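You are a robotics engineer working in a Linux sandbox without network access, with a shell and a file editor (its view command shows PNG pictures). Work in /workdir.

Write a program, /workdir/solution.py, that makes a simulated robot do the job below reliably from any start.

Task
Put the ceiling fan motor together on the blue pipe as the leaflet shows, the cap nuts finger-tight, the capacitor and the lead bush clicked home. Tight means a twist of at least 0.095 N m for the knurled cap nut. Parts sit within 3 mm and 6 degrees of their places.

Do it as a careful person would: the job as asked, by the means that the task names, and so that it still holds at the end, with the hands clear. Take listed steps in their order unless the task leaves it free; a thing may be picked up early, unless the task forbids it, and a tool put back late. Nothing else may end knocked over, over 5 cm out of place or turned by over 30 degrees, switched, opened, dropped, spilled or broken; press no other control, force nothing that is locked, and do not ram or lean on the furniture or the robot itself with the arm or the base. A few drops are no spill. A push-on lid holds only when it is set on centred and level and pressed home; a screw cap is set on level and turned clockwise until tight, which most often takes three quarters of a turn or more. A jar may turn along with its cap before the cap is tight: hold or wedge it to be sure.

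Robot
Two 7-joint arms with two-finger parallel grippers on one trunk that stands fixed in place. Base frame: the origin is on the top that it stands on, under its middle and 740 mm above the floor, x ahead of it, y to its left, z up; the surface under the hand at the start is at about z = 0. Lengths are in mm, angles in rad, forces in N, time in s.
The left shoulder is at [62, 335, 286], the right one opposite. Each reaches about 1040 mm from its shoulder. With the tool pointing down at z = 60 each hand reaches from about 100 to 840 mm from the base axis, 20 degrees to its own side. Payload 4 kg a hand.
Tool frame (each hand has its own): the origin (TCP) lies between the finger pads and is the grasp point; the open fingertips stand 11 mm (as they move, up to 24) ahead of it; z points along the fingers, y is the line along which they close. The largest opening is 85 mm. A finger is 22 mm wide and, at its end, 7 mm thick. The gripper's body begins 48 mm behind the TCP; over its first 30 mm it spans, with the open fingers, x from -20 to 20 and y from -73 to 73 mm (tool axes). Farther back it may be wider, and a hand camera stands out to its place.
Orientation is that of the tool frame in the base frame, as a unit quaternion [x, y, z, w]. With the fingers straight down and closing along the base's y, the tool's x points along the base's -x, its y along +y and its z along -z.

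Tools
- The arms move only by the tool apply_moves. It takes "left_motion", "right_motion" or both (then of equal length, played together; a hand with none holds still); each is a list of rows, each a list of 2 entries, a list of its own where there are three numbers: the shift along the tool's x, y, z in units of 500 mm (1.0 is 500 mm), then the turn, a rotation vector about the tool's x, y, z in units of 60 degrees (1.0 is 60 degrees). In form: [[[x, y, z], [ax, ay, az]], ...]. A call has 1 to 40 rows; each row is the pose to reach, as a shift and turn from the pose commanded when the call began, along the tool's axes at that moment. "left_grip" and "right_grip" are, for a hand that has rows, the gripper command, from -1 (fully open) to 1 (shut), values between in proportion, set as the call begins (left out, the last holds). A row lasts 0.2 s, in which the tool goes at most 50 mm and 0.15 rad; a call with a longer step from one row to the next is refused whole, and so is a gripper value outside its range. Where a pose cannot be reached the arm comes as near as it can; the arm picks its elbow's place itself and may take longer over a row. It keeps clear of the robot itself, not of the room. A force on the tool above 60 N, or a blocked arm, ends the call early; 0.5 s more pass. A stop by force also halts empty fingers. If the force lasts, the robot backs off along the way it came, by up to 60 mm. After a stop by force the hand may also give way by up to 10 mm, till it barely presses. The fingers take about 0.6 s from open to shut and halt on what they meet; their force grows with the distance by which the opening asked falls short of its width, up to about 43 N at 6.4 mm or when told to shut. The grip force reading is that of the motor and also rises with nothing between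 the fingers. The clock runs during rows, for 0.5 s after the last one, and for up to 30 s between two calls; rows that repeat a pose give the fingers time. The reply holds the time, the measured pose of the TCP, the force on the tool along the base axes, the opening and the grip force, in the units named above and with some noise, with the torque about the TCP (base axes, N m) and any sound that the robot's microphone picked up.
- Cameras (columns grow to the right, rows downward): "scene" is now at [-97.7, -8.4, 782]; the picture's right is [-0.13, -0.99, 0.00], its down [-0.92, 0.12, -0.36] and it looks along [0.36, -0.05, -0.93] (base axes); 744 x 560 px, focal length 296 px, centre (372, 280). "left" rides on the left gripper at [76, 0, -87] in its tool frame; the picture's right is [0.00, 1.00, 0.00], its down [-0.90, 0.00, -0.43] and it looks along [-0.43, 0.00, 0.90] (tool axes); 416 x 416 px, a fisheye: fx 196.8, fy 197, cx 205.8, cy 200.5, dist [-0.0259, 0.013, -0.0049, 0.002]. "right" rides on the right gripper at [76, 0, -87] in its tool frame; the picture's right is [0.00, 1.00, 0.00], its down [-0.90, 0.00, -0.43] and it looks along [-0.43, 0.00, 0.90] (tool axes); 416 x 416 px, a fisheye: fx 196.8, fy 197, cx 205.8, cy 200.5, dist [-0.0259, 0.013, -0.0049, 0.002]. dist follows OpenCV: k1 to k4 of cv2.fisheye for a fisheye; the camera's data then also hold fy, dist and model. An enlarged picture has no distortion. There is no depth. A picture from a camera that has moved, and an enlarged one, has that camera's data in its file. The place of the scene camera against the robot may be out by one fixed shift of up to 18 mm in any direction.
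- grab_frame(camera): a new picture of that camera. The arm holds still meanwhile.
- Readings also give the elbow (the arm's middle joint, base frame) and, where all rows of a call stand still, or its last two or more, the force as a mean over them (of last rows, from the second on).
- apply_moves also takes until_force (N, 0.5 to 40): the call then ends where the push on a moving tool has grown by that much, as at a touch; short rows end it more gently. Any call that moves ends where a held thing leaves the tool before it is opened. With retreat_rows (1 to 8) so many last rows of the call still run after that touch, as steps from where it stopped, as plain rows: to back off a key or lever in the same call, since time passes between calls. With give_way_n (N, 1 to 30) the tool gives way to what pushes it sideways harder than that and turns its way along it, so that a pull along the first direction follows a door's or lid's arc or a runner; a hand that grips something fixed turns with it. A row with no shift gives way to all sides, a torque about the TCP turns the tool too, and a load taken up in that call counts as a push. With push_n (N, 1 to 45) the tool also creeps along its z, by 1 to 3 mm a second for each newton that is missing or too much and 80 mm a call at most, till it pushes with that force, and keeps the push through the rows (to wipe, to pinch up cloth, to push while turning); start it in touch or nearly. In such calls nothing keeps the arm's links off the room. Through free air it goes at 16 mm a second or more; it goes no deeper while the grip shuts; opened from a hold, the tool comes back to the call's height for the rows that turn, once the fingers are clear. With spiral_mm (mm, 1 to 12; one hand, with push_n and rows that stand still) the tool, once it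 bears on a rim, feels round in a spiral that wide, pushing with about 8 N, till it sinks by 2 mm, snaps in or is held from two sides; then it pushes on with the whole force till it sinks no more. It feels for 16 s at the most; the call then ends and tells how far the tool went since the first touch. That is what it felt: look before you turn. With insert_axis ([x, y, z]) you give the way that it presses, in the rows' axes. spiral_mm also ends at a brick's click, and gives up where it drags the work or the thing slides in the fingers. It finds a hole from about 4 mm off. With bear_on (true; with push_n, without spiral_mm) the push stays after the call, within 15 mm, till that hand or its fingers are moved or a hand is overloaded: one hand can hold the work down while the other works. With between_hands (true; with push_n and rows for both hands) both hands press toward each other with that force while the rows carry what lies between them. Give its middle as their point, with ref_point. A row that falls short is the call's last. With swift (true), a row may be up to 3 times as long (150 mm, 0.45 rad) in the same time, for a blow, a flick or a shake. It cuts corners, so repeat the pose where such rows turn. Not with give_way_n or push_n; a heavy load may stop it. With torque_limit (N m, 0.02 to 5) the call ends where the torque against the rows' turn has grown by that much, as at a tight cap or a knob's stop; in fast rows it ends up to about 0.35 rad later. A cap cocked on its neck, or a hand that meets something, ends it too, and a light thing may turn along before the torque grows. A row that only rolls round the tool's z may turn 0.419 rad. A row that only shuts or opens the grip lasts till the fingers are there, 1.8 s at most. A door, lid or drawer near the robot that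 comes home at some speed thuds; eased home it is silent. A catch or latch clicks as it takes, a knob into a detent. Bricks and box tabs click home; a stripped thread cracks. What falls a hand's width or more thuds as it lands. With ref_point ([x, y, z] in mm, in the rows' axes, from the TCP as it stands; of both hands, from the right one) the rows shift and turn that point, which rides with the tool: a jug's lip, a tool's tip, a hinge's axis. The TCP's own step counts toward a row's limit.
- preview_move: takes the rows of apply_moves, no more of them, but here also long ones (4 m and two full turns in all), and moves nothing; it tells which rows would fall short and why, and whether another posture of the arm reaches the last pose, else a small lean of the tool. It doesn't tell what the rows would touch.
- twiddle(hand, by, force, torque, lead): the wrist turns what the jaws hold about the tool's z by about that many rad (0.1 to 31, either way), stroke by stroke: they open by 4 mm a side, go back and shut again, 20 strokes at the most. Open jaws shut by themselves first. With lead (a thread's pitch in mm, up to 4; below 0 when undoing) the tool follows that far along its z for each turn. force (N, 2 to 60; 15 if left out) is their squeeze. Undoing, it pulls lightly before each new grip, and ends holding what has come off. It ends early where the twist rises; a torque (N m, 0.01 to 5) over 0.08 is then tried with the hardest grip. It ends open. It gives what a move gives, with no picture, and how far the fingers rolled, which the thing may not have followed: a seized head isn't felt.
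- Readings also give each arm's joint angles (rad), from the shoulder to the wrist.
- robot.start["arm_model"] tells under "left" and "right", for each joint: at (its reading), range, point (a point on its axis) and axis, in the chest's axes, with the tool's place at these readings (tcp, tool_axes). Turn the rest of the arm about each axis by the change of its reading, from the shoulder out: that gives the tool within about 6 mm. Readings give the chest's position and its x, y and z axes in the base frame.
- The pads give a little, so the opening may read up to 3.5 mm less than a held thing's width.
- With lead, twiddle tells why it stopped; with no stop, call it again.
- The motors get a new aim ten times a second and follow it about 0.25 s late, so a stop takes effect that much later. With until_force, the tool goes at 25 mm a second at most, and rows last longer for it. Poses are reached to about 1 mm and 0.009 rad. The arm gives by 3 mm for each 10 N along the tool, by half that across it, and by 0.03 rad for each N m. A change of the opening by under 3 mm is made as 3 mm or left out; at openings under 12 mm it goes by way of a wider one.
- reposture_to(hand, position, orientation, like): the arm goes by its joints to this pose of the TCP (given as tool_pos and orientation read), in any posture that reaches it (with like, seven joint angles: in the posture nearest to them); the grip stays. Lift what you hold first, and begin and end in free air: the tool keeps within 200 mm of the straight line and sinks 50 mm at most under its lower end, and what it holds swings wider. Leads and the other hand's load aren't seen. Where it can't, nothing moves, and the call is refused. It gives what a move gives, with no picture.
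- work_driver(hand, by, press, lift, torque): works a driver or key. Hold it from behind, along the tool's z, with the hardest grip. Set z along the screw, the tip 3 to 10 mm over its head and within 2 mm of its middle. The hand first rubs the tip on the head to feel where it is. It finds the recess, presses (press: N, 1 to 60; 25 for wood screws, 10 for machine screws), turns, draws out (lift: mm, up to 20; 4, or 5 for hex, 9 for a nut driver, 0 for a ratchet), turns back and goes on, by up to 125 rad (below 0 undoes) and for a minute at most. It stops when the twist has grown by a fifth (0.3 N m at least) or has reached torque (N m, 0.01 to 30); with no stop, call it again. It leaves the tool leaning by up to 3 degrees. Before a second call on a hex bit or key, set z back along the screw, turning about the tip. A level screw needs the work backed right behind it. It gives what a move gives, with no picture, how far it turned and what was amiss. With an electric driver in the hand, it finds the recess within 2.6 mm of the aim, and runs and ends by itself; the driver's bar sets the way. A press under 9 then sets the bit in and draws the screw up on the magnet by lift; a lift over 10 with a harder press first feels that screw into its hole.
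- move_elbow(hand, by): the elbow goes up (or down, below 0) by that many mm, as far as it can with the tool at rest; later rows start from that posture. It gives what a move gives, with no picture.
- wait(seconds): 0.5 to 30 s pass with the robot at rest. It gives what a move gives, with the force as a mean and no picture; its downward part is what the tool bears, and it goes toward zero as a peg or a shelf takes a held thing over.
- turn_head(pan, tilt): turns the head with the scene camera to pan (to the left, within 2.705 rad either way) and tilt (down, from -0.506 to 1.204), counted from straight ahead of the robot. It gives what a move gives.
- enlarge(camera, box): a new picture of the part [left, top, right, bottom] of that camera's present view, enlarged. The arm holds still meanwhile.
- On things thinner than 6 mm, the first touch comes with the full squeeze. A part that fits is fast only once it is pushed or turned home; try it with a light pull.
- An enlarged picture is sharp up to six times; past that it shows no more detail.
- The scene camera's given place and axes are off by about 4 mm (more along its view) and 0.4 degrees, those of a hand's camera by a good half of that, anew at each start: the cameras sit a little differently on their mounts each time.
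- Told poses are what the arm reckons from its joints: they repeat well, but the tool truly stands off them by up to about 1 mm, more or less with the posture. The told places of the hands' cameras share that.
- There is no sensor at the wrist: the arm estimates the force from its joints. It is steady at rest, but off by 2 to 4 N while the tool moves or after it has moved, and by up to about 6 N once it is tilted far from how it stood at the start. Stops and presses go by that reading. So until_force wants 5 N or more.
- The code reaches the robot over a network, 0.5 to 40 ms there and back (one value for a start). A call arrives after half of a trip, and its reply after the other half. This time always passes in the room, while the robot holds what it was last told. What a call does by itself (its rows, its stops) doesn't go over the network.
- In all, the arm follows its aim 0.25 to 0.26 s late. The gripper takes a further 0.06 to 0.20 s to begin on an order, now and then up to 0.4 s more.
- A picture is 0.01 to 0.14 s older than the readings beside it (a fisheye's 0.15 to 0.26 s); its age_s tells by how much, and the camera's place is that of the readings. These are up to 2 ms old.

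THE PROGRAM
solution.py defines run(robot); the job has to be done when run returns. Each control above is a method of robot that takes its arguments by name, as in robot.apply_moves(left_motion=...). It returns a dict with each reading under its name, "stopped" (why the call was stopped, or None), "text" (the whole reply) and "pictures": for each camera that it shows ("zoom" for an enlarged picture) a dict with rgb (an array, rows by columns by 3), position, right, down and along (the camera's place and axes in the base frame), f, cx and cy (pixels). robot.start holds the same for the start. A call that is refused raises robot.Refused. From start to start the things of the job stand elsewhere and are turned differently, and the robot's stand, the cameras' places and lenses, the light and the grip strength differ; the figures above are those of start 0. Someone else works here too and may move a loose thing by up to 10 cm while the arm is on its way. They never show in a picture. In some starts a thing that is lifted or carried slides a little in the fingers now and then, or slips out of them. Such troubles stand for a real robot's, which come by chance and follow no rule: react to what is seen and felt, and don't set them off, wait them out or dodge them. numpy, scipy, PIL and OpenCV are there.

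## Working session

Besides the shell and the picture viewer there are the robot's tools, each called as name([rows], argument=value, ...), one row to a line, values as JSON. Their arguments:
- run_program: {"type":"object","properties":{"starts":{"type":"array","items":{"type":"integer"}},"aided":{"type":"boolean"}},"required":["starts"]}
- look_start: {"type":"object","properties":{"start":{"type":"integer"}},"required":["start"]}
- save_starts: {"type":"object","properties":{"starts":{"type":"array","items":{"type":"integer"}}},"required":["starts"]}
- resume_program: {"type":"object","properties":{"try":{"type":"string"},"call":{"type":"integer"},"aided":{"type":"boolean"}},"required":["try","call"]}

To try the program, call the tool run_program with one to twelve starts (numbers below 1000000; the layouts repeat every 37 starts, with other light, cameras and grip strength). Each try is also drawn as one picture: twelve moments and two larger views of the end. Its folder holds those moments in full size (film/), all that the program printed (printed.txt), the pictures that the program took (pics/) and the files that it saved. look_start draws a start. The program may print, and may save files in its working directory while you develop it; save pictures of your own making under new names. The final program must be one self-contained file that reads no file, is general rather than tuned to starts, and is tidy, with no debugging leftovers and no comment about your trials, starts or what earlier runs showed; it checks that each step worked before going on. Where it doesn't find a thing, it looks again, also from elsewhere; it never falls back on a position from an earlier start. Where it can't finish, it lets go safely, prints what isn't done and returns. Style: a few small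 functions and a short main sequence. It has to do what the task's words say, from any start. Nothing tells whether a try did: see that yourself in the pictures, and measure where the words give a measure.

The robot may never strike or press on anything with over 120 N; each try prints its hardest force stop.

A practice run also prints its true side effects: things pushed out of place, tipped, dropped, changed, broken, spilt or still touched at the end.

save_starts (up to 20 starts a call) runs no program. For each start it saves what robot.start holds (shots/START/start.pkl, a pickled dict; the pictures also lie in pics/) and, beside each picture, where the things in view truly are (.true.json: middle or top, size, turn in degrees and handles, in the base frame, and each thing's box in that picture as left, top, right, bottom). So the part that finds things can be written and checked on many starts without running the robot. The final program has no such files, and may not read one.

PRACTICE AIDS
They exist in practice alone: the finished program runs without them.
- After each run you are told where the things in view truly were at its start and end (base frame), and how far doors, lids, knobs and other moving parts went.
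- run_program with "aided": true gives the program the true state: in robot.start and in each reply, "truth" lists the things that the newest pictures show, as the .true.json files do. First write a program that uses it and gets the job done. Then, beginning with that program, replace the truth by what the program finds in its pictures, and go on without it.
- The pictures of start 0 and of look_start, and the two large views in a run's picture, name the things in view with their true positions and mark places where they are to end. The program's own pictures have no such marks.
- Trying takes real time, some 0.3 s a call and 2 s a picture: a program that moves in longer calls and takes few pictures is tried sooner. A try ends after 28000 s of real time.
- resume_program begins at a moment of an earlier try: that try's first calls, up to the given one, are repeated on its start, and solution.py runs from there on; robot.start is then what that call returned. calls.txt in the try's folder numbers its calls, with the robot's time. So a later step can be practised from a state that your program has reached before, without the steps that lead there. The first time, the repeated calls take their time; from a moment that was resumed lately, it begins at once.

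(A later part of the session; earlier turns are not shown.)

```bash
cd /workdir && wc -l src/*.py && cat build.sh && cat src/a_*.py src/b_*.py
```

```text
  102 src/a_geometry.py
  154 src/b_parts.py
  285 src/c_vision.py
  149 src/d_arm.py
  144 src/e_bench.py
  174 src/f_steps.py
  582 src/g_shop.py
 1590 total
#!/bin/bash
# build.sh final | dev | fast  [steps to do] [cap on troubles] [run to resume] [step to resume at] [extra hook file]
cd /workdir
cat src/*.py | sed -e :a -e '/^\n*$/{$d;N;ba' -e '}' > solution.py
if [ "$1" != final ]; then (echo; echo "FAST, UPTO, CAP = $([ "$1" = fast ] && echo True || echo False), ${2:-None}, ${3:-10}"
  if [ -n "$4" ] && [ "$4" != - ]; then python3 -c "
import pickle,base64,zlib,sys
st=pickle.load(open('runs/$4/states.pkl','rb'))[$5]; print('resume at call',st['call'],file=sys.stderr)
print('FROM, STATE = $5,',repr(base64.b64encode(zlib.compress(pickle.dumps(st))).decode()))"; else echo "STATE = None"; fi
  cat dev/hooks.py $6) >> solution.py; fi
python3 -m py_compile solution.py && wc -l solution.py
"""Puts the ceiling fan motor together on the blue pipe, in the order of its leaflet.

Lengths are in mm and angles in rad. A pose is a 4 x 4 matrix in the base frame. The pose
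of a part has its origin in the middle of the part's foot and its z along the part's axis.
"""
from contextlib import suppress
from dataclasses import dataclass, replace
from itertools import islice, product

import cv2
import numpy as np
from numpy.linalg import inv
from scipy.ndimage import gaussian_filter1d
from scipy.spatial.transform import Rotation

UP = np.array([0., 0., 1.])
FULL_TURN = tuple(np.arange(24) * np.pi / 12)


class Failed(Exception):
    """A move or a step did not work."""


class Missing(Failed):
    """No part was found that can be taken."""


class NoWay(Failed):
    """The robot has refused a move."""


# ---------------------------------------------------------------- poses

def shift(x=0., y=0., z=0.):
    return np.array([[1, 0, 0, x], [0, 1, 0, y], [0, 0, 1, z], [0, 0, 0, 1.]])


def turn(x=0., y=0., z=0.):
    pose = np.eye(4)
    pose[:3, :3] = cv2.Rodrigues(np.array([x, y, z], float))[0]
    return pose


def at(pose):
    return pose[:3, 3]


def spin(pose):
    return Rotation.from_matrix(pose[:3, :3]).as_rotvec()


def heading(pose):
    return np.arctan2(pose[1, 0], pose[0, 0])


def carry(pose, points):
    return np.asarray(points) @ pose[:3, :3].T + at(pose)


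def length(vectors):
    return np.linalg.norm(vectors, axis=-1)


def unit(vectors):
    return vectors / length(vectors)[..., None]


def apart(a, b):
    """Distance between two poses, seen from above."""
    return length(at(a)[:2] - at(b)[:2])


def alike(a, b, distance, angle):
    return length(at(a) - at(b)) < distance and np.trace(a[:3, :3].T @ b[:3, :3]) > 1 + 2 * np.cos(angle)


def at_height(pose, z):
    return shift(z=z - pose[2, 3]) @ pose


def pointing(yaw, lean=0.):
    """Fingers down with the hand camera towards yaw; a positive lean raises the camera."""
    return turn(z=yaw) @ turn(y=-lean) @ np.diag([1., -1, -1, 1])


def ring(radius, x=0., count=16):
    angles = np.arange(count) * 2 * np.pi / count
    return np.column_stack([x + radius * np.cos(angles), radius * np.sin(angles)])


def disc(radius):
    return np.vstack([ring(radius, count=10), ring(radius / 2, count=5)])


def patch(xs, ys):
    return np.array(list(product(xs, ys)), float)


def raised(points, z):
    return np.column_stack([points, np.full(len(points), z)])


# ---------------------------------------------------------------- the things on the table

@dataclass
class Kind:
    """What a thing looks like, what room it takes and how it is held."""
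    solids: tuple             # upright tubes: x, y, inner radius, outer radius, bottom, top
    level: float              # height of the marks
    marks: tuple = ()         # (colour, points seen from above), the first round; '-red' is any but red
    yaws: tuple = (0.,)       # headings that look different
    least: float = .5         # how well the marks must agree
    edges: tuple = ()
    width: float = 0.         # between the pads
    grip: float = 2.          # height of the fingertips over the foot
    sides: tuple = FULL_TURN  # where the hand camera may be
    leans: tuple = (0, .17, -.17, .35, -.35, .52, -.52, .75, -.75)
    lean: float = .55         # how far the hand may lean against the axis while fitting it

    @property
    def radius(self):
        return max(np.hypot(x, y) + outer for x, y, _, outer, _, _ in self.solids)

    @property
    def height(self):
        return max(solid[-1] for solid in self.solids)


def rod(radius, top, x=0., y=0., bottom=0.):
    return x, y, -1e3, radius, bottom, top


def edge(contrast, *profile, xy=(0, 0)):
    """The outline of a turned shape, a profile of (radius, height); a radius below 0 is a hole's."""
    return np.array(contrast), np.array(profile, float), np.array([*xy, 0.])


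LIGHT, RED, BRASS, BLUE, STEEL = np.array([[.6, .6, .6], [.8, -.8, 0], [.4, .4, -.8], [-.6, 0, .6], [0, .5, .8]])
PIPE = np.array([-.8, .3, .5])
STUDS = 53.4 * np.array([(1, 1), (-1, -1), (1, -1), (-1, 1)])
STUD_ENDS = tuple(edge(STEEL, (2.4, 59.5), (3, 58.9), (3, 52), xy=xy) for xy in STUDS)
ON_PIPE = 38.    # height of the housing's foot
RIDGE, LEDGE = 15., 8.    # heights of the washers' rail
CUP = 31.5       # from the shaft to the cup of the clip
HALF_TURN = tuple(np.arange(36) * np.pi / 36)

LEAFLET = Kind(
    (rod(100, 0),), 10, yaws=tuple(np.radians(a + b) for a in range(0, 360, 90) for b in range(-15, 16, 3)),
    marks=(('neutral', disc(8)), ('neutral', patch((-6, 4), range(-195, 196, 15))),
           ('table', patch((-22,), range(-195, 196, 15))), ('table', patch((-10, 0), (-240, 240)))))
KINDS = {
    'pipe': Kind(
        ((0, 0, 59.5, 69.5, 0, 48.5), *(rod(14, 4, x) for x in (-82, 82))), 48.5,
        edges=(edge(PIPE, (69.5, 0), (69.5, 48.5)), edge(-LIGHT, (59.5, 48.5)), edge(-PIPE, (-59.5, 0), (-59.5, 48.5)))),
    'housing': Kind(
        (rod(69, 6), (0, 0, 56.5, 69, 0, 45), (0, 0, 56.5, 83, 32, 45), *(rod(3, 60, *xy, 45) for xy in STUDS)), 45,
        least=.3, width=42, grip=7, leans=(0,),
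        marks=(('ruddy', ring(75, count=32)), ('grey', ring(61, count=32)), ('-ruddy', ring(61)), ('-ruddy', ring(92))),
        edges=(edge(RED, (83, 45)), edge(-RED, (66.2, 45)), edge(LIGHT, (21.05, 12)))),
    'cover': Kind(
        (rod(83, 3.6), rod(63, 11), rod(23, 24)), 3, width=45, grip=13,
        marks=(('ruddy', np.vstack([ring(79, count=32), ring(58)])), ('-ruddy', ring(88, count=32)), ('-copper', ring(46))),
        edges=(edge(RED, (83, 0), (83, 3.5)), edge(LIGHT, (22.5, 24)),
               *(edge(-RED, (-3.6, 0), (-3.6, 3.5), xy=xy) for xy in STUDS))),
    'stator': Kind(
        (rod(56, 40), rod(7, 118)), 36, width=12, grip=74,
        edges=(edge(-LIGHT, (3.4, 118)), edge(LIGHT, (11.15, 37)))),
    'leaning stator': Kind(
        (rod(56, 60), rod(35, 122)), 36, least=.42, width=12, grip=74,
        marks=(('warm', np.vstack([ring(46, count=32), ring(31)])), ('-warm', disc(18)), ('-warm', ring(66)))),
    'rail': Kind(
        tuple(rod(24, 11, x) for x in range(-60, 61, 30)), 6, yaws=HALF_TURN,
        marks=(('warm', disc(10)), ('warm', patch(range(-72, 73, 12), (-16, 16))),
               ('-warm', patch(range(-72, 73, 12), (-29, 29))), ('-warm', patch((-90, 90), (-10, 0, 10))))),
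    'rest': Kind(
        (rod(35, 25),), 25,
        marks=(('wood', ring(29)), ('wood', ring(25)), ('wood', ring(18)), ('table', ring(48)))),
    'clip': Kind(
        (rod(11, 16), rod(17, 16, CUP)), 16, yaws=tuple(np.arange(48) * np.pi / 24), width=21, grip=3,
        marks=(('white', ring(8.5)), ('white', ring(15, CUP)), ('-white', disc(3)),
               ('-white', np.vstack([ring(15)[3:-2], ring(21, CUP)[np.r_[-5:6]]]))),
        edges=(edge(LIGHT, (10.5, 16)), edge(-LIGHT, (6.3, 16)), edge(LIGHT, (16.7, 16), xy=(CUP, 0))),
        sides=tuple(np.radians((-20, 0, 20, 160, 180, 200)))),
    'lying capacitor': Kind(
        tuple(rod(15, 27, x) for x in (-13, 0, 13)), 17, yaws=HALF_TURN, width=27, grip=4, sides=(0, np.pi),
        marks=(('grey', disc(9)), ('white', patch(range(-20, 21, 5), (-4, 4))),
               ('grey', patch(range(-20, 21, 5), (-9, 9))), ('table', patch(range(-20, 21, 5), (-19, 19))),
               ('-white', patch((-29, 29), (-8, 0, 8))))),
    'blue bearing': Kind(
        (rod(17.5, 11),), 11, least=.35, width=35,
        marks=(('bluer', ring(12.5)), ('lighter', ring(16)), ('lighter', ring(9)), ('-bluer', ring(7)), ('-lighter', ring(20))),
        edges=(edge(-BLUE, (10.4, 11)), edge(BLUE, (14.7, 11)))),
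    'black bearing': Kind(
        (rod(16, 10),), 10, least=.35, width=32, grip=4,
        marks=(('lighter', ring(14.4)), ('lighter', ring(7.5)), ('-bluer', ring(12)),
               *(('-lighter', ring(radius)) for radius in (4, 11, 18))),
        edges=(edge(LIGHT, (8.8, 10)), edge(-LIGHT, (13.2, 10)))),
    'capacitor': Kind(
        (rod(13.5, 48),), 48, width=27, grip=26, lean=.1,
        marks=(('white', ring(12.5)), ('neutral', disc(9)), ('-white', disc(9)), ('-neutral', ring(19)),
               ('table', ring(40))),
        edges=(edge(-LIGHT, (11.4, 48)),)),
    'spacer': Kind(
        (rod(11, 9),), 9, least=.6, width=22,
        marks=(('yellower', ring(9.6)), ('-yellower', ring(18)), ('-yellower', disc(2)), ('-warm', ring(18))),
        edges=(edge(BRASS, (11, 0), (11, 9)), edge(-LIGHT, (8.2, 9)))),
    'bush': Kind(
        (rod(10, 14),), 7, least=.8, width=20, grip=3, lean=.1,
        marks=(('dark', disc(8)), ('-dark', ring(18)), ('-neutral', ring(21))),
        edges=(edge(-LIGHT, (10, 0), (10, 13), (9, 14)), edge(-LIGHT, (3, 14)))),
    'nut': Kind(
        (rod(7, 15),), 7, least=.6, width=13.5, grip=3.5, lean=.1,
        marks=(('brass', disc(5)), ('-brass', ring(14))),
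        edges=(edge(BRASS, (6.9, 0), (6.9, 8), (6.7, 10), (5.9, 12.2), (4.5, 13.8), (2.4, 14.8), (0, 15)),)),
    'washer': Kind(
        (rod(7, 3),), 18, width=14, grip=.5, lean=.8,
        marks=(('red', ring(5.2)), ('-red', ring(11))),
        edges=(edge(RED, (7.1, 0), (7.1, 3)), edge(-RED, (-3.3, 0), (-3.3, 3)))),
}
HOUSING_ON_PIPE = replace(KINDS['housing'], level=ON_PIPE + KINDS['housing'].level, least=.5)


@dataclass(eq=False)
class Thing:
    name: str
    pose: np.ndarray
    score: float = 1.    # 0 once it was not there when it was to be taken

    @property
    def kind(self):
        return KINDS[self.name]

    @property
    def part(self):
        """Its name, however it lies."""
        return self.name.replace('lying ', '').replace('leaning ', '')

    def stands_for(self, old):
        """Whether this is a new sight of an old thing."""
        distance = apart(self.pose, old.pose)
        if self.part == old.part:
            return distance < old.kind.radius + 15
        return distance < 8 and 'rail' not in (self.name, old.name)

    def solids(self):
        """Its tubes in the base frame."""
        tubes = np.array(self.kind.solids, float)
        middles = carry(self.pose, raised(tubes[:, :2], 0))
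        return np.column_stack([middles[:, :2], tubes[:, 2:4], tubes[:, 4:] + self.pose[2, 3]])

    def rims(self):
        """Points round it and under it."""
        rims = [raised(ring(outer, x, 12), min(top, 30)) for x, _, _, outer, _, top in self.kind.solids]
        return carry(self.pose, np.vstack([*rims, np.zeros(3)]))
```

```bash
cd /workdir && cat src/c_*.py
```

```text
# ---------------------------------------------------------------- seeing

def project(view, points):
    rays = np.asarray(points, float) - view['position']
    x, y, z = rays @ view['right'], rays @ view['down'], rays @ view['along']
    scale = 1 / np.maximum(z, 1e-3)
    if view.get('model') == 'fisheye':
        angle = np.arctan2(np.hypot(x, y), z)
        scale = angle * np.polyval([*view['dist'][::-1], 1], angle ** 2) / (np.hypot(x, y) + 1e-9)
    return np.stack([view['cx'] + view['f'] * x * scale, view['cy'] + view['f'] * y * scale], -1)


def carried_view(pose, view):
    axes = {name: pose[:3, :3] @ view[name] for name in ('right', 'down', 'along')}
    return dict(view, position=carry(pose, view['position']), **axes)


def corrected(view, error):
    """The view with its camera shifted and turned by six numbers, in the camera's own axes."""
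    axes = np.array([view['right'], view['down'], view['along']])
    right, down, along = turn(*error[3:])[:3, :3] @ axes
    return dict(view, position=view['position'] + error[:3] @ axes, right=right, down=down, along=along)


def colours_at(view, pixels):
    """Logarithms of red, green and blue at a two-dimensional array of pixels; nan off the picture."""
    pixels = np.clip(pixels - .5, -9, 9999).astype(np.float32)
    return cv2.remap(np.log(view['rgb'].astype(np.float32) + 4), pixels[..., 0], pixels[..., 1],
                     cv2.INTER_LINEAR, borderValue=(np.nan,) * 3)


HUES = {'table': [(-.2, -.24), (-.13, -.33)], 'neutral': [(0, -.08), (-.05, .08)], 'brown': [(.33, -.19)],
        'wood': [(.27, -.52)], 'brass': [(.22, -.95), (0, -.7), (.05, -1.1)], 'copper': [(.58, -.75)],
        'red': [(.74, -.27)], 'blue': [(-.3, .45)], 'pipe': [(-.75, .2)]}


def sort_colours(image):
    """A mask for each colour; hue and brightness are judged against the green of the table."""
    seen = ~np.isnan(image).any(-1)
    image = np.nan_to_num(image)
    hue = image[..., ::2] - image[..., 1:2]
    green = seen & (length(hue - HUES['table'][0]) < .12)
    if green.sum() > 500:
        hue += HUES['table'][0] - np.median(hue[green], 0) + (.02, 0)
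    nearest = np.argmin([np.min([length((hue - h) * (1, .6)) for h in hues], 0) for hues in HUES.values()], 0)
    masks = {name: seen & (nearest == i) for i, name in enumerate(HUES)}
    table = masks['table'].astype(np.float32)
    total, weight = (cv2.blur(cv2.blur(x, (61, 61)), (61, 61)) for x in (image[..., 1] * table, table))
    usual = (image[..., 1] * table).sum() / (table.sum() + 1)
    bright = image[..., 1] - (total + .01 * usual) / (weight + .01)
    masks['dark'] = (masks['neutral'] | masks['table']) & (bright < -.45)
    masks['table'] &= abs(bright) < .45
    masks['grey'] = masks['neutral'] & (bright > -.35)
    masks['white'] = masks['neutral'] & ((bright > .3) | (image[..., 1] > np.log(245)))
    masks['warm'] = masks['copper'] | masks['brown'] | masks['wood'] | masks['red']
    red, green, blue = np.moveaxis(cv2.GaussianBlur(image, (0, 0), .6) - cv2.GaussianBlur(image, (0, 0), 3), -1, 0)
    glaring = (image[..., 1] > np.log(215)) & (green > .08) & (red - blue > -.02)
    masks.update(seen=seen, ruddy=hue[..., 0] > .06, lighter=green > .03, bluer=blue - red > .06,
                 yellower=(green - blue > .06) | glaring)
    return {name: cv2.GaussianBlur(mask.astype(np.float32), (0, 0), .7) for name, mask in masks.items()}


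class Plan:
    """The table seen from straight above, a pixel to the millimetre, sorted into colours."""
    LEVEL = 10.

    def __init__(self, views, low, high):
        self.eye, self.low = views[0]['position'], np.round(low)
        self.xy = np.stack(np.meshgrid(*map(np.arange, self.low, high), indexing='ij'), -1)
        points = np.dstack([self.xy, np.full(self.xy.shape[:2], self.LEVEL)])
        image = np.full(points.shape, np.nan, np.float32)
        for view in views:
            image = np.where(np.isnan(image), colours_at(view, project(view, points)), image)
        for border in image[:3], image[-3:], image[:, :3], image[:, -3:]:
            border[:] = np.nan
        self.masks = sort_colours(image)

    def read(self, image, points):
        index = np.clip(np.round(points - self.low).astype(int), 0, np.array(image.shape) - 1)
        return image[index[..., 0], index[..., 1]]

    def share(self, colour, points):
        """How much of each set of points (on the last but one axis) has this colour."""
        share = self.read(self.masks[colour.lstrip('-')], points).mean(-1)
        return 1 - share if colour[0] == '-' else share

    def clearance(self, points):
        """How far each point is from all that is not bare table."""
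        bare = cv2.blur(self.masks['table'], (7, 7)) > .5
        return self.read(cv2.distanceTransform(bare.astype(np.uint8), cv2.DIST_L2, 3), points)

    def slide(self, xy, level, new_level):
        """Where the line of sight through xy at one height is at another."""
        return self.eye[:2] + (xy - self.eye[:2]) * (self.eye[2] - new_level) / (self.eye[2] - level)

    def share_at(self, colour, thing, points):
        return self.share(colour, self.slide(carry(thing.pose, raised(points, 0))[:, :2], thing.kind.level, self.LEVEL))

    def bare(self, thing):
        return self.share_at('table', thing, disc(thing.kind.radius))

    def takes_in(self, thing):
        return self.share_at('seen', thing, ring(thing.kind.radius + 4)) > .9

    def table(self):
        """The lowest and highest x and y of the table top."""
        _, labels, stats, _ = cv2.connectedComponentsWithStats((cv2.blur(self.masks['table'], (9, 9)) > .7).astype(np.uint8))
        points = self.xy[labels == 1 + np.argmax(stats[1:, cv2.CC_STAT_AREA])]
        return self.slide(np.percentile(points, (.2, 99.8), axis=0), self.LEVEL, 0)

    def find(self, kind, around=80):
        """(score, pose) of the places that show the marks of this kind and some table around them, the best first."""
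        scale = (self.eye[2] - self.LEVEL) / (self.eye[2] - kind.level)
        (colour, points), step = kind.marks[0], 1 + int(kind.radius // 50)
        size = int(2 * abs(points).max()) + 5
        near = cv2.blur(self.masks[colour], (size, size)) > .06
        near &= cv2.blur(self.masks['table'], (size + around, size + around)) > .1
        spots, found = self.xy[::step, ::step][near[::step, ::step]], []
        first = self.share(colour, spots[:, None] + points * scale)
        for yaw in kind.yaws:
            xy, score = spots[first > kind.least], first[first > kind.least]
            for colour, points in kind.marks[1:]:
                score = score * self.share(colour, xy[:, None] + points @ turn(z=yaw)[:2, :2].T * scale)
                xy, score = xy[score > kind.least], score[score > kind.least]
            found.append(np.column_stack([score, xy, np.full(len(xy), yaw)]))
        found, results = np.vstack(found), []
        while len(found):
            best = found[np.argmax(found[:, 0])]
            same = length(found[:, 1:3] - best[1:3]) < 2 * kind.radius
            top = found[same & (found[:, 0] > .93 * best[0]) & (abs(found[:, 3] - best[3]) < .3)].mean(0)
            results.append((best[0], shift(*self.slide(top[1:3], self.LEVEL, kind.level)) @ turn(z=top[3])))
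            found = found[~same]
        return results


def likeliest(views, poses, contrast, inside, outside):
    """Of many poses of a thing, the one at which its points inside stand out most evenly from those outside."""
    poses = np.array(poses)

    def shades(view, points):
        placed = points @ poses[:, :3, :3].transpose(0, 2, 1) + poses[:, None, :3, 3]
        return colours_at(view, project(view, placed)) @ contrast

    pairs = [(shades(view, inside), shades(view, outside)) for view in views]
    clearness = np.min([(a.mean(1) - b.mean(1)) / (a.std(1) + b.std(1) + .2) for a, b in pairs], 0)
    return poses[np.argmax(np.nan_to_num(clearness, nan=-9))]


def turned_to_studs(views, pose, contrast, height):
    """The pose turned by up to 45 degrees, so that the places of the studs show this contrast."""
    inside, outside = (raised((STUDS[:, None] + points).reshape(-1, 2), height) for points in (disc(2), ring(5.5)))
    return likeliest(views, [pose @ turn(z=yaw) for yaw in np.arange(-.79, .79, .008)], contrast, inside, outside)


def tilted_stator(views, pose):
    """The stator's pose from two views: first the middle of its windings, then the bore of its shaft."""
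    def tilts(pose, height, reach):
        return [pose @ shift(z=height) @ turn(x, y) @ shift(z=-height) for x, y in patch(*[np.arange(-reach, reach, .012)] * 2)]

    windings = RED, *(raised(np.vstack([ring(r, count=24) for r in radii]), 36) for radii in ((31, 43, 49), (21, 62)))
    bore = -LIGHT, raised(disc(2.5), 118), raised(ring(4.6), 118)
    pose = likeliest(views, [shift(x, y, 3) @ pose for x, y in product(range(-24, 25), repeat=2)], *windings)
    pose = likeliest(views, [likeliest(views, tilts(pose, 36, .6) @ shift(z=z), *bore) for z in range(-6, 9, 2)], *bore)
    return likeliest(views, tilts(pose, 118, .12), *windings)


def clearness(views, poses, edges, margin):
    """How plainly the views show these edges at each of many poses, judged this many mm to either side of them."""
    total, axes = 0, poses[:, None, :3, 2]
    for view, (contrast, profile, middle) in product(views, edges):
        middles = poses[:, :3, :3] @ middle + poses[:, :3, 3]
        sight = unit(middles - view['position'])
        right = unit(np.cross(view['down'], sight))
        normals = ring(1, count=32) @ np.stack([right, np.cross(sight, right)], 1)
        rise = (normals * axes).sum(-1, keepdims=True)
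        out = normals - rise * axes
        outmost = abs(profile[np.argmax(length(out)[..., None] * abs(profile[:, 0]) + rise * profile[:, 1], -1)])
        points = middles[:, None] + outmost[..., :1] * unit(out) + outmost[..., 1:] * axes
        inside, outside = (colours_at(view, project(view, points + way * margin * normals)) @ contrast for way in (-1, 1))
        total = total + abs(profile[0, 0]) * np.tanh(4 * np.nan_to_num(inside - outside)).mean(1)
    return total


def tumbled(views, thing):
    """The pose of a part that may lean or lie any way round near its supposed place: a search in ever smaller steps."""
    kind, random = thing.kind, np.random.default_rng(0)
    middle, radius = shift(z=kind.height / 2), kind.solids[0][3]
    poses = np.array([thing.pose @ middle] * 60)
    for scale in np.geomspace(1, .03, 14):
        poses, steps = np.repeat(poses, 30, 0), random.normal(0, scale, (2, 30 * len(poses), 3))
        steps[:, ::30] = 0
        poses[:, :3, :3] = Rotation.from_rotvec(steps[0]).as_matrix() @ poses[:, :3, :3]
        poses[:, :3, 3] += steps[1] * (kind.radius / 4 + 2)
        feet, upright = poses @ inv(middle), poses[:, 2, 2]
        possible = (upright > (-.4 if kind.height > radius else .45)) & (feet[:, 2, 3] - radius * length(poses[:, :2, 2]) > -4)
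        poses = poses[np.argsort(-clearness(views, feet, kind.edges, max(.3, scale * radius / 5)) - 1e3 * possible)[:60]]
    pose = poses[0] @ inv(middle)
    flat = shift(*at(poses[0])[:2], pose[2, 3] * (pose[2, 3] > 3.5)) @ turn(z=heading(pose))
    return flat if alike(pose, flat, 3.5, 1.5 / np.sqrt(radius) - .13) else pose


POINTS = 60


def outline(view, pose, edges):
    """Points of these edges as the view sees them, with their tangents and contrasts."""
    out = raised(ring(1, count=POINTS), 0) @ pose[:3, :3].T
    along, points = np.cross(pose[:3, 2], out), []
    for _, profile, middle in edges:
        radius, height = profile.T
        stack = carry(pose, middle) + abs(radius)[:, None, None] * out + height[:, None, None] * pose[:3, 2]
        across = np.cross(along, view['position'] - stack.mean(0))
        points.append(stack[np.argmax((stack * across).sum(-1) * np.sign(radius[0]), 0), np.arange(POINTS)])
    return np.vstack(points), np.tile(along, (len(edges), 1)), np.repeat([e[0] for e in edges], POINTS, 0)


def find_edges(view, pose, edges, reach):
    """Where the picture shows each outline point, within reach mm: pixels, normals, found or not.

    The normals are scaled to the error that is expected: a pixel or 0.2 mm."""
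    points, tangents, contrasts = outline(view, pose, edges)
    pixels, scale = project(view, points), view['f'] / length(points.mean(0) - view['position'])
    along = unit(project(view, points + .1 * tangents) - pixels)
    normals, span = along[:, ::-1] * (-1, 1), max(2, reach * scale)
    steps = np.arange(-span - 2, span + 2.1, .5)
    lines = pixels[:, None] + normals[:, None] * steps[:, None]
    profile = np.mean([colours_at(view, lines + k * along[:, None]) for k in (-1.5, 0, 1.5)], 0)
    fall = -np.nan_to_num(gaussian_filter1d((profile * contrasts[:, None]).sum(-1), 2, axis=1, order=1))
    peak = 4 + np.argmax(fall[:, 4:-4], 1)
    before, top, after = (fall[np.arange(len(peak)), peak + k] for k in (-1, 0, 1))
    offset = steps[peak] + np.clip(.25 * (before - after) / np.minimum(before - 2 * top + after, -1e-9), -.5, .5)
    found = (top >= before) & (top >= after) & (top > .015)
    return pixels + normals * offset[:, None], normals / max(1, .2 * scale), found


def fit(model, spread, reach):
    """Fits model(x), a list of (view, pose, edges), to the pictures; x is expected within spread of 0.

    Each edge may also look a little too wide or narrow. Returns x and the share of the outline confirmed."""
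    spread, x = np.array(spread, float), np.zeros(len(spread))
    for span in reach * np.array([1, .7, .4, .2, .15, .15]):
        pixels, normals, found = map(np.concatenate, zip(*(find_edges(*m, span) for m in model(x * spread))))

        def miss(x):
            drawn = np.vstack([project(m[0], outline(*m)[0]) for m in model(x * spread)])
            return ((drawn - pixels) * normals).sum(1)

        left, widths = miss(x), .7 * np.repeat(np.eye(len(found) // POINTS), POINTS, 0)
        slopes = np.column_stack([(miss(x + 1e-3 * d) - left) / 1e-3 for d in np.eye(len(x))] + [widths])
        prior, step = np.pad(x, (0, widths.shape[1])), np.zeros(slopes.shape[1])
        for scale in np.geomspace(2 * max(np.median(abs(left)), 1), 1, 8):
            weight = .2 * found / (1 + ((left + slopes @ step) / scale) ** 2) ** 2
            step = np.linalg.solve(slopes.T @ (weight[:, None] * slopes) + np.eye(len(step)), -slopes.T @ (weight * left) - prior)
        x = x + step[:len(x)]
    return x * spread, np.mean(found & (abs(left + slopes @ step) < 1))


def refine(views, pose, edges, spread, reach=3.):
    """The pose, shifted and turned about its own axes until its edges lie on those in the views, and how well."""
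    def moved(x):
        return shift(*x[:3]) @ pose @ turn(*x[3:])

    x, quality = fit(lambda x: [(view, moved(x), edges) for view in views], spread, reach)
    return moved(x), quality


def locate(view, part):
    """The pose of a part in a close view, which may show it a few millimetres off, or None."""
    tilt = .02 * (part.pose[2, 2] < .999)
    spread = {'stator': (1, 1, 1, .015, .015, 0), 'housing': (1, 1, 1, .01, .01, 0)}.get(part.name, (2, 2, .1, tilt, tilt, .03))
    best, pose = 0, None
    for xy in np.vstack([(0, 0), ring(4.5, count=6)])[:7 if part.name != 'stator' else 1]:
        found, quality = refine([view], shift(*xy) @ part.pose, part.kind.edges, spread)
        if quality > max(best + .05, .55 if part.name == 'stator' else .3):
            best, pose = quality, found
        if best > .85:
            break
    return None if part.name == 'capacitor' and tilt and best and not shows_dark_end(view, pose) else pose


def shows_dark_end(view, pose):
    shades = colours_at(view, project(view, carry(pose, raised(disc(8), 48))[None]))
    return np.median(shades[..., 1]) < np.log(np.median(view['rgb'][..., 1]) + 4) - .5
```

```bash
cd /workdir && cat src/d_*.py src/e_*.py
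```

```text
# ---------------------------------------------------------------- an arm

UPPER_ARM, FOREARM, HAND = 420.8, 314.4, 309.5
LIMITS = np.array([3, 2.15, 3, 2.5, 3, 2, 3])
OPEN = 85.


def fingertip(gap):
    """How far the fingertips stand ahead of the TCP."""
    return np.sqrt(56 ** 2 - (gap / 2 - 6.2) ** 2) - 31.8


def hand_balls(poses, gap):
    """Balls (x, y, z, radius) that fill the hand and its camera at each of these poses."""
    half, tip = gap / 2, fingertip(gap)
    finger = (7.3, 3.5, 4, 3.7), (7.3, 3.5, 12, 3.7), (5, 7, 23, 7), (5, 8, 35, 7), (5, 16, 44, 8), (5, 23.5, 53, 8)
    side = [(way * x, half + y, tip - z, radius) for x, y, z, radius in finger for way in (-1, 1)]
    side += [(0, 56 + .12 * gap, -76, 14), (0, 25, -68, 20), (58, 30, -152, 27)]
    middle = [(0, 0, -68, 20), (0, 0, -115, 40), (-35, 0, -102, 22), (45, 0, -110, 25), (81, 0, -99, 22),
              (58, 0, -152, 27), (0, 0, -170, 46), (0, 0, -240, 46), (0, 0, -HAND, 50)]
    balls = np.vstack([side, np.array(side) * (1, -1, 1, 1), middle])
    return np.vstack([np.column_stack([carry(pose, balls[:, :3]), balls[:, 3]]) for pose in poses])


class Arm:
    def __init__(self, robot, side):
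        self.robot, self.side, self.left = robot, side, 1 if side == 'left' else -1
        self.shoulder = np.array([60., 330. * self.left, 286.])
        self.heard_snap = False
        self.call('wait', seconds=.5)
        self.lens = carried_view(inv(self.pose), robot.grab_frame(camera=side)['pictures'][side])
        self.lens_error = np.zeros(6)
        self.load = None    # the thing in the fingers, with its pose in the tool frame
        self.parked = False

    def call(self, control, **arguments):
        """Returns why the control was stopped, if it was."""
        try:
            self.reply = getattr(self.robot, control)(**arguments)
        except self.robot.Refused as refusal:
            raise NoWay(f'{control} was refused: {refusal}')
        self.gap = self.reply[f'{self.side}_finger_gap']
        self.pose = shift(*self.reply[f'{self.side}_tool_pos'])
        self.pose[:3, :3] = Rotation.from_quat(self.reply[f'{self.side}_orientation']).as_matrix()
        self.heard_snap |= 'snap' in self.reply['text'].partition('heard:')[2]
        return self.reply['stopped']

    def joints_for(self, pose):
        """Joint angles that reach the pose with the elbow up, or None."""
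        wrist = at(pose) - HAND * pose[:3, 2] - self.shoulder
        reach, swing = length(wrist), np.arctan2(wrist[1], wrist[0])
        if not 250 < reach < 730:
            return None
        shoulder = np.arccos(wrist[2] / reach) - np.arccos((UPPER_ARM ** 2 + reach ** 2 - FOREARM ** 2) / (2 * UPPER_ARM * reach))
        elbow = np.arccos((reach ** 2 - UPPER_ARM ** 2 - FOREARM ** 2) / (2 * UPPER_ARM * FOREARM))
        hand = (turn(z=swing) @ turn(y=shoulder + elbow)).T @ pose @ turn(z=np.pi)
        way = 1 if hand[0, 2] >= -.5 * abs(hand[1, 2]) else -1
        return np.array([swing, shoulder, 0, elbow, np.arctan2(way * hand[1, 2], way * hand[0, 2]),
                         way * np.arccos(np.clip(hand[2, 2], -1, 1)), np.arctan2(way * hand[2, 1], -way * hand[2, 0])])

    def pose_for(self, joints):
        swing, shoulder, _, elbow, twist, bend, roll = joints
        wrist = shift(*self.shoulder) @ turn(z=swing) @ turn(y=shoulder) @ shift(z=UPPER_ARM) @ turn(y=elbow) @ shift(z=FOREARM)
        return wrist @ turn(z=twist) @ turn(y=bend) @ turn(z=roll - np.pi) @ shift(z=HAND)

    def swung(self, pose, share):
        """The pose swung round the shoulder, from straight ahead (share 0) to where it is (share 1)."""
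        x, y, _ = at(pose) - HAND * pose[:3, 2] - self.shoulder
        return shift(*self.shoulder) @ turn(z=(share - 1) * np.arctan2(y, x)) @ shift(*-self.shoulder) @ pose

    def jump(self, pose):
        """Goes to the pose by the joints, and back again if it meets something."""
        signs = (-1, 1, 1, 1, 1, 1, 1) if self.left > 0 else (1, 1, -1, 1, -1, 1, -1)
        joints, start = self.joints_for(pose), self.pose
        if joints is None:
            raise Failed('the arm cannot get there')
        self.parked = False
        stopped = self.reposture(pose, like=(joints * signs).tolist())
        if stopped and 'left the tool' not in stopped:
            self.reposture(start)
        if stopped:
            raise Failed(stopped)

    def reposture(self, pose, **like):
        return self.call('reposture_to', hand=self.side, position=at(pose).tolist(),
                         orientation=Rotation.from_matrix(pose[:3, :3]).as_quat().tolist(), **like)

    def rows(self, poses):
        changes = [inv(self.pose) @ pose for pose in poses]
        return {f'{self.side}_motion': [[(at(c) / 500).tolist(), (spin(c) * 3 / np.pi).tolist()] for c in changes]}

    def line(self, goal, step):
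        change = inv(self.pose) @ goal
        count = min(int(max(length(at(change)) / step, length(spin(change)) / .14)) + 1, 39)
        return [self.pose @ shift(*at(change) * t) @ turn(*spin(change) * t) for t in np.arange(1, count + 1) / count]

    def glide(self, goal):
        return self.call('apply_moves', **self.rows(self.line(goal, 20 if self.load else 30) + [goal]))

    def move(self, goal):
        """Goes to the pose in a straight line through free air."""
        stopped = self.glide(goal)
        if stopped or not alike(self.pose, goal, 6, .06):
            raise Failed(stopped or 'the arm fell short')

    def feel(self, goal, force=7., step=2.):
        """Goes slowly towards the pose until it meets this force."""
        self.call('apply_moves', until_force=force, **self.rows(self.line(goal, step)))

    def spiral(self):
        """Feels round for the way down."""
        self.call('apply_moves', push_n=10, spiral_mm=4, insert_axis=(-self.pose[2, :3]).tolist(), **self.rows([self.pose]))

    def can_follow(self, poses):
        return 'fall short' not in self.robot.preview_move(**self.rows(poses))['text']

    def grip(self, gap):
        if abs(gap - self.gap) > 3:
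            self.call('apply_moves', **{f'{self.side}_grip': 1 - 2 * gap / OPEN}, **self.rows([self.pose]))

    def holds(self, kind):
        return kind.width - 4.5 < self.gap < kind.width + 2.5

    def lost_load(self):
        """Whether the load has left the fingers; if so it is forgotten."""
        self.call('wait', seconds=1)
        if not self.holds(self.load.kind):
            self.load = None
        return not self.load

    def foot(self):
        """How high the foot of the load is."""
        return (self.pose @ self.load.pose)[2, 3]

    def camera(self, pose):
        return carried_view(pose, self.lens)

    def look(self, points):
        """An enlarged picture of these points from the hand's camera."""
        pixels = project(self.camera(self.pose), points)
        middle = np.clip((pixels.max(0) + pixels.min(0)) / 2, 35, 381)
        half = max(35, np.ptp(pixels, axis=0).max() / 2 + 12)
        box = np.clip([*(middle - half), *(middle + half)], 0, 416)
        return corrected(self.robot.enlarge(camera=self.side, box=box.tolist())['pictures']['zoom'], self.lens_error)

    def look_at(self, pose, edges):
        return self.look(outline(self.camera(self.pose), pose, edges)[0])


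# ---------------------------------------------------------------- what is known of the table

ROBOT = np.array([rod(52, 75), rod(34, 135, 36, bottom=100), rod(35, 200, -10), rod(40, 400, -45, bottom=200),
                  rod(52, 340, 60, 330), rod(52, 340, 60, -330)])


class Bench:
    def __init__(self, plan):
        housings, leaflets = plan.find(HOUSING_ON_PIPE), plan.find(LEAFLET)
        if not housings or not leaflets:
            raise Failed('the housing or the leaflet is not to be seen')
        self.leaflet, self.walls = leaflets[0][1], plan.table()
        self.set_site(housings[0][1] @ turn(z=np.round(heading(self.leaflet) / (np.pi / 2) - 1) * np.pi / 2))
        self.loose, self.upset = [], set()    # the things on the table, and the names of parts that may have fallen
        self.unseen = self.spots = np.zeros((0, 2))
        self.clearance = np.zeros(0)

    def set_site(self, pose):
        """Notes where the empty housing stands on the pipe; its x is towards the right of the leaflet."""
        self.site, self.housing = at_height(pose, 0), Thing('housing', at_height(pose, ON_PIPE))
        self.fixed = [Thing('pipe', self.site), self.housing]

    def room(self, balls, loose):
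        """The distance from each ball to each obstacle: tubes, the leaflet on its easel, and the walls."""
        x, y, inner, outer, bottom, top = np.vstack([ROBOT] + [thing.solids() for thing in self.fixed + loose]).T
        radial = np.hypot(balls[:, :1] - x, balls[:, 1:2] - y)
        side, level = np.maximum(inner - radial, radial - outer), np.maximum(bottom - balls[:, 2:3], balls[:, 2:3] - top)
        tubes = np.where((side > 0) & (level > 0), np.hypot(side, level), np.maximum(side, level))
        x, y, z = carry(inv(self.leaflet), balls[:, :3]).T
        leaflet = np.max([.5 * z - .866 * (x + 16), abs(y) - 222, z - 268, x - 190], 0)
        walls = np.minimum(balls[:, :2] - self.walls[0] + (100, 0), self.walls[1] - balls[:, :2]).min(1)
        return np.column_stack([tubes, leaflet, np.where(balls[:, 2] > 30, walls, 999)]) - balls[:, 3:]

    def room_at(self, places, height, loose):
        return self.room(raised(raised(places, height), 0), loose).min(1)

    def others(self, thing):
        """What the hand has to keep clear of when it takes this thing."""
        return [other for other in self.loose if other is not thing and (thing.name, other.name) != ('washer', 'rail')]

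    def hidden(self, eye, point, loose):
        line = point + (eye - point) * np.linspace(.1, 1, 120)[:, None] ** 2
        return self.room(raised(line, 0), loose)[:, :-1].min() < 0

    def update(self, plan):
        """Takes in the things that the plan shows, and forgets those that it shows to be gone."""
        found, fitted = [], {thing.name for thing in self.fixed} - {'nut', 'washer'}
        old = [thing for thing in self.loose if plan.bare(thing) < .9 and (thing.score or not plan.takes_in(thing))]
        for name, kind in KINDS.items():
            for score, pose in plan.find(kind) if kind.marks else ():
                new = Thing(name, pose, score)
                bigger = [thing for thing in old if thing.kind.radius > 1.4 * kind.radius and thing.part != new.part]
                if new.part not in fitted and plan.takes_in(new) and not self.explained(new, plan, found + bigger):
                    found.append(self.settled(new, plan, found + old))
                    old = [thing for thing in old
                           if not new.stands_for(thing) and not (thing.part == new.part and plan.bare(thing) > .4)]
        self.loose = found + old
        for name, level in product(sorted(self.upset - fitted), (8, 44, 88)):
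            self.find_on_things(plan, name.replace('stator', 'leaning stator'), level)
        self.unseen = self.unseen[plan.share('table', plan.slide(self.unseen, 0, plan.LEVEL)[:, None] + disc(6)) < .6]

    def find_on_things(self, plan, name, level):
        """Takes in parts that seem to have fallen onto the motor or another thing of about this height."""
        kind, known = KINDS[name], self.fixed + self.loose
        x, y, inner, outer, _, top = np.vstack([thing.solids() for thing in known]).T
        for score, pose in plan.find(replace(kind, level=kind.level + level, least=.8 * kind.least), 240):
            radial = np.hypot(x - pose[0, 3], y - pose[1, 3])
            floor = top[(inner - 3 < radial) & (radial < outer + 3) & (outer > 20)].max(initial=-99)
            new = Thing(name, at_height(pose, floor), score / 2)
            if abs(floor - level) < 12 and not any(new.stands_for(thing) for thing in known if thing.part == new.part):
                self.loose.append(new)

    def explained(self, thing, plan, known):
        """Whether the line of sight to a supposed thing meets one that is known."""
        level = thing.kind.level if thing.name == 'washer' else 5
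        end = np.append(plan.slide(at(thing.pose)[:2], thing.kind.level, level), level)
        return self.hidden(plan.eye, end, known) or self.room(raised([end], 4), known).min() < 0

    def settled(self, thing, plan, known):
        """The thing as it lies: the housing maybe on the pipe, a washer on its rail, a capacitor's print towards x."""
        xy = at(thing.pose)[:2]
        if thing.name == 'lying capacitor':
            ahead, behind = (plan.share_at('lighter', thing, way * patch(range(4, 18), range(-7, 8))) for way in (1, -1))
            thing.pose = thing.pose @ turn(z=np.pi * (behind > ahead))
        if thing.name == 'housing':
            on_pipe = shift(*plan.slide(xy, thing.kind.level, HOUSING_ON_PIPE.level), ON_PIPE)
            thing.pose = (on_pipe if apart(on_pipe, self.site) < 40 else thing.pose) @ turn(z=heading(self.site))
        if thing.name == 'washer':
            thing.pose = shift(*plan.slide(xy, thing.kind.level, 3))
            for rail in (other for other in known if other.name == 'rail'):
                x, y, _ = carry(inv(rail.pose), np.append(xy, 0))
                if abs(x) < 85 and abs(y) < 23:
                    z, yaw = (RIDGE, 0) if abs(y) < 7.5 else (LEDGE, np.sign(y) * np.pi / 2)
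                    thing.pose = shift(*xy, z) @ turn(z=heading(rail.pose) + yaw)
        return thing

    def start_over(self, plan):
        """Takes in a plan of the whole table."""
        self.walls, self.leaflet = plan.table(), (plan.find(LEAFLET) or [(0, self.leaflet)])[0][1]
        cells, self.spots = (patch(*(np.arange(low + 20, high - 15, step) for low, high in self.walls.T)) for step in (10, 25))
        x, y, _ = carry(inv(self.leaflet), raised(cells, 0)).T
        self.unseen = cells[((x < -25) | (abs(y) > 240)) & (length(cells) > 100)]
        self.update(plan)
        sure = [thing for thing in self.loose if thing.score > .65 or thing.kind.radius > 20]
        self.unseen = self.unseen[(self.room_at(self.unseen, 2, sure) > 7) & (self.room_at(self.unseen, 40, []) > 5)]
        self.clearance = plan.clearance(self.spots)

    def hiding_place(self):
        """Places that no camera has seen, the middle of them first; wide ones near the housing are likeliest."""
        near = length(self.unseen[:, None] - self.unseen) < 70
        best = np.argmax(np.minimum(near.sum(1), 50) - length(self.unseen - at(self.site)[:2]) / 8)
        others = self.unseen[near[best]]
        return np.vstack([self.unseen[best], others[::1 + len(others) // 8]])

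    def mark_seen(self, eye, middle):
        distances = length(self.unseen - middle)
        self.unseen = self.unseen[[d > 110 or self.hidden(eye, np.append(xy, 5), self.loose)
                                   for xy, d in zip(self.unseen, distances)]]

    def free_spots(self, radius):
        """(cost, xy) of the best bare places for a thing this big."""
        room = np.min([self.clearance, *(self.room_at(self.spots, z, self.loose) for z in (2, 40))], 0) - radius
        away = length(self.spots - at(self.site)[:2]) - radius
        costs = away / 60 + np.maximum(50 - room, 0) / 4 + np.maximum(200 - self.spots[:, 0], 0) / 20
        costs[(room < 8) | (away < 120)] = np.inf
        return [(costs[i], self.spots[i]) for i in np.argsort(costs)[:80] if costs[i] < np.inf]

    def count(self, name):
        return sum(thing.part == name for thing in self.loose)

    def lacks(self, names):
        """Whether fewer parts are known than this list names."""
        return any(self.count(name) < names.count(name) for name in names)

    def in_the_way(self, name):
        """The parts that may crowd the one of this name, or cover it if it is not known, the likeliest first."""
        wanted = [thing for thing in self.loose if thing.part == name]
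        others = [thing for thing in self.loose if thing.kind.width and thing.part != name]
        if not wanted:
            return sorted((thing for thing in others if thing.kind.radius > 50), key=lambda thing: thing.kind.radius)
        gaps = {thing: apart(thing.pose, wanted[0].pose) - thing.kind.radius for thing in others}
        return sorted((thing for thing in others if gaps[thing] < 70), key=gaps.get)
```

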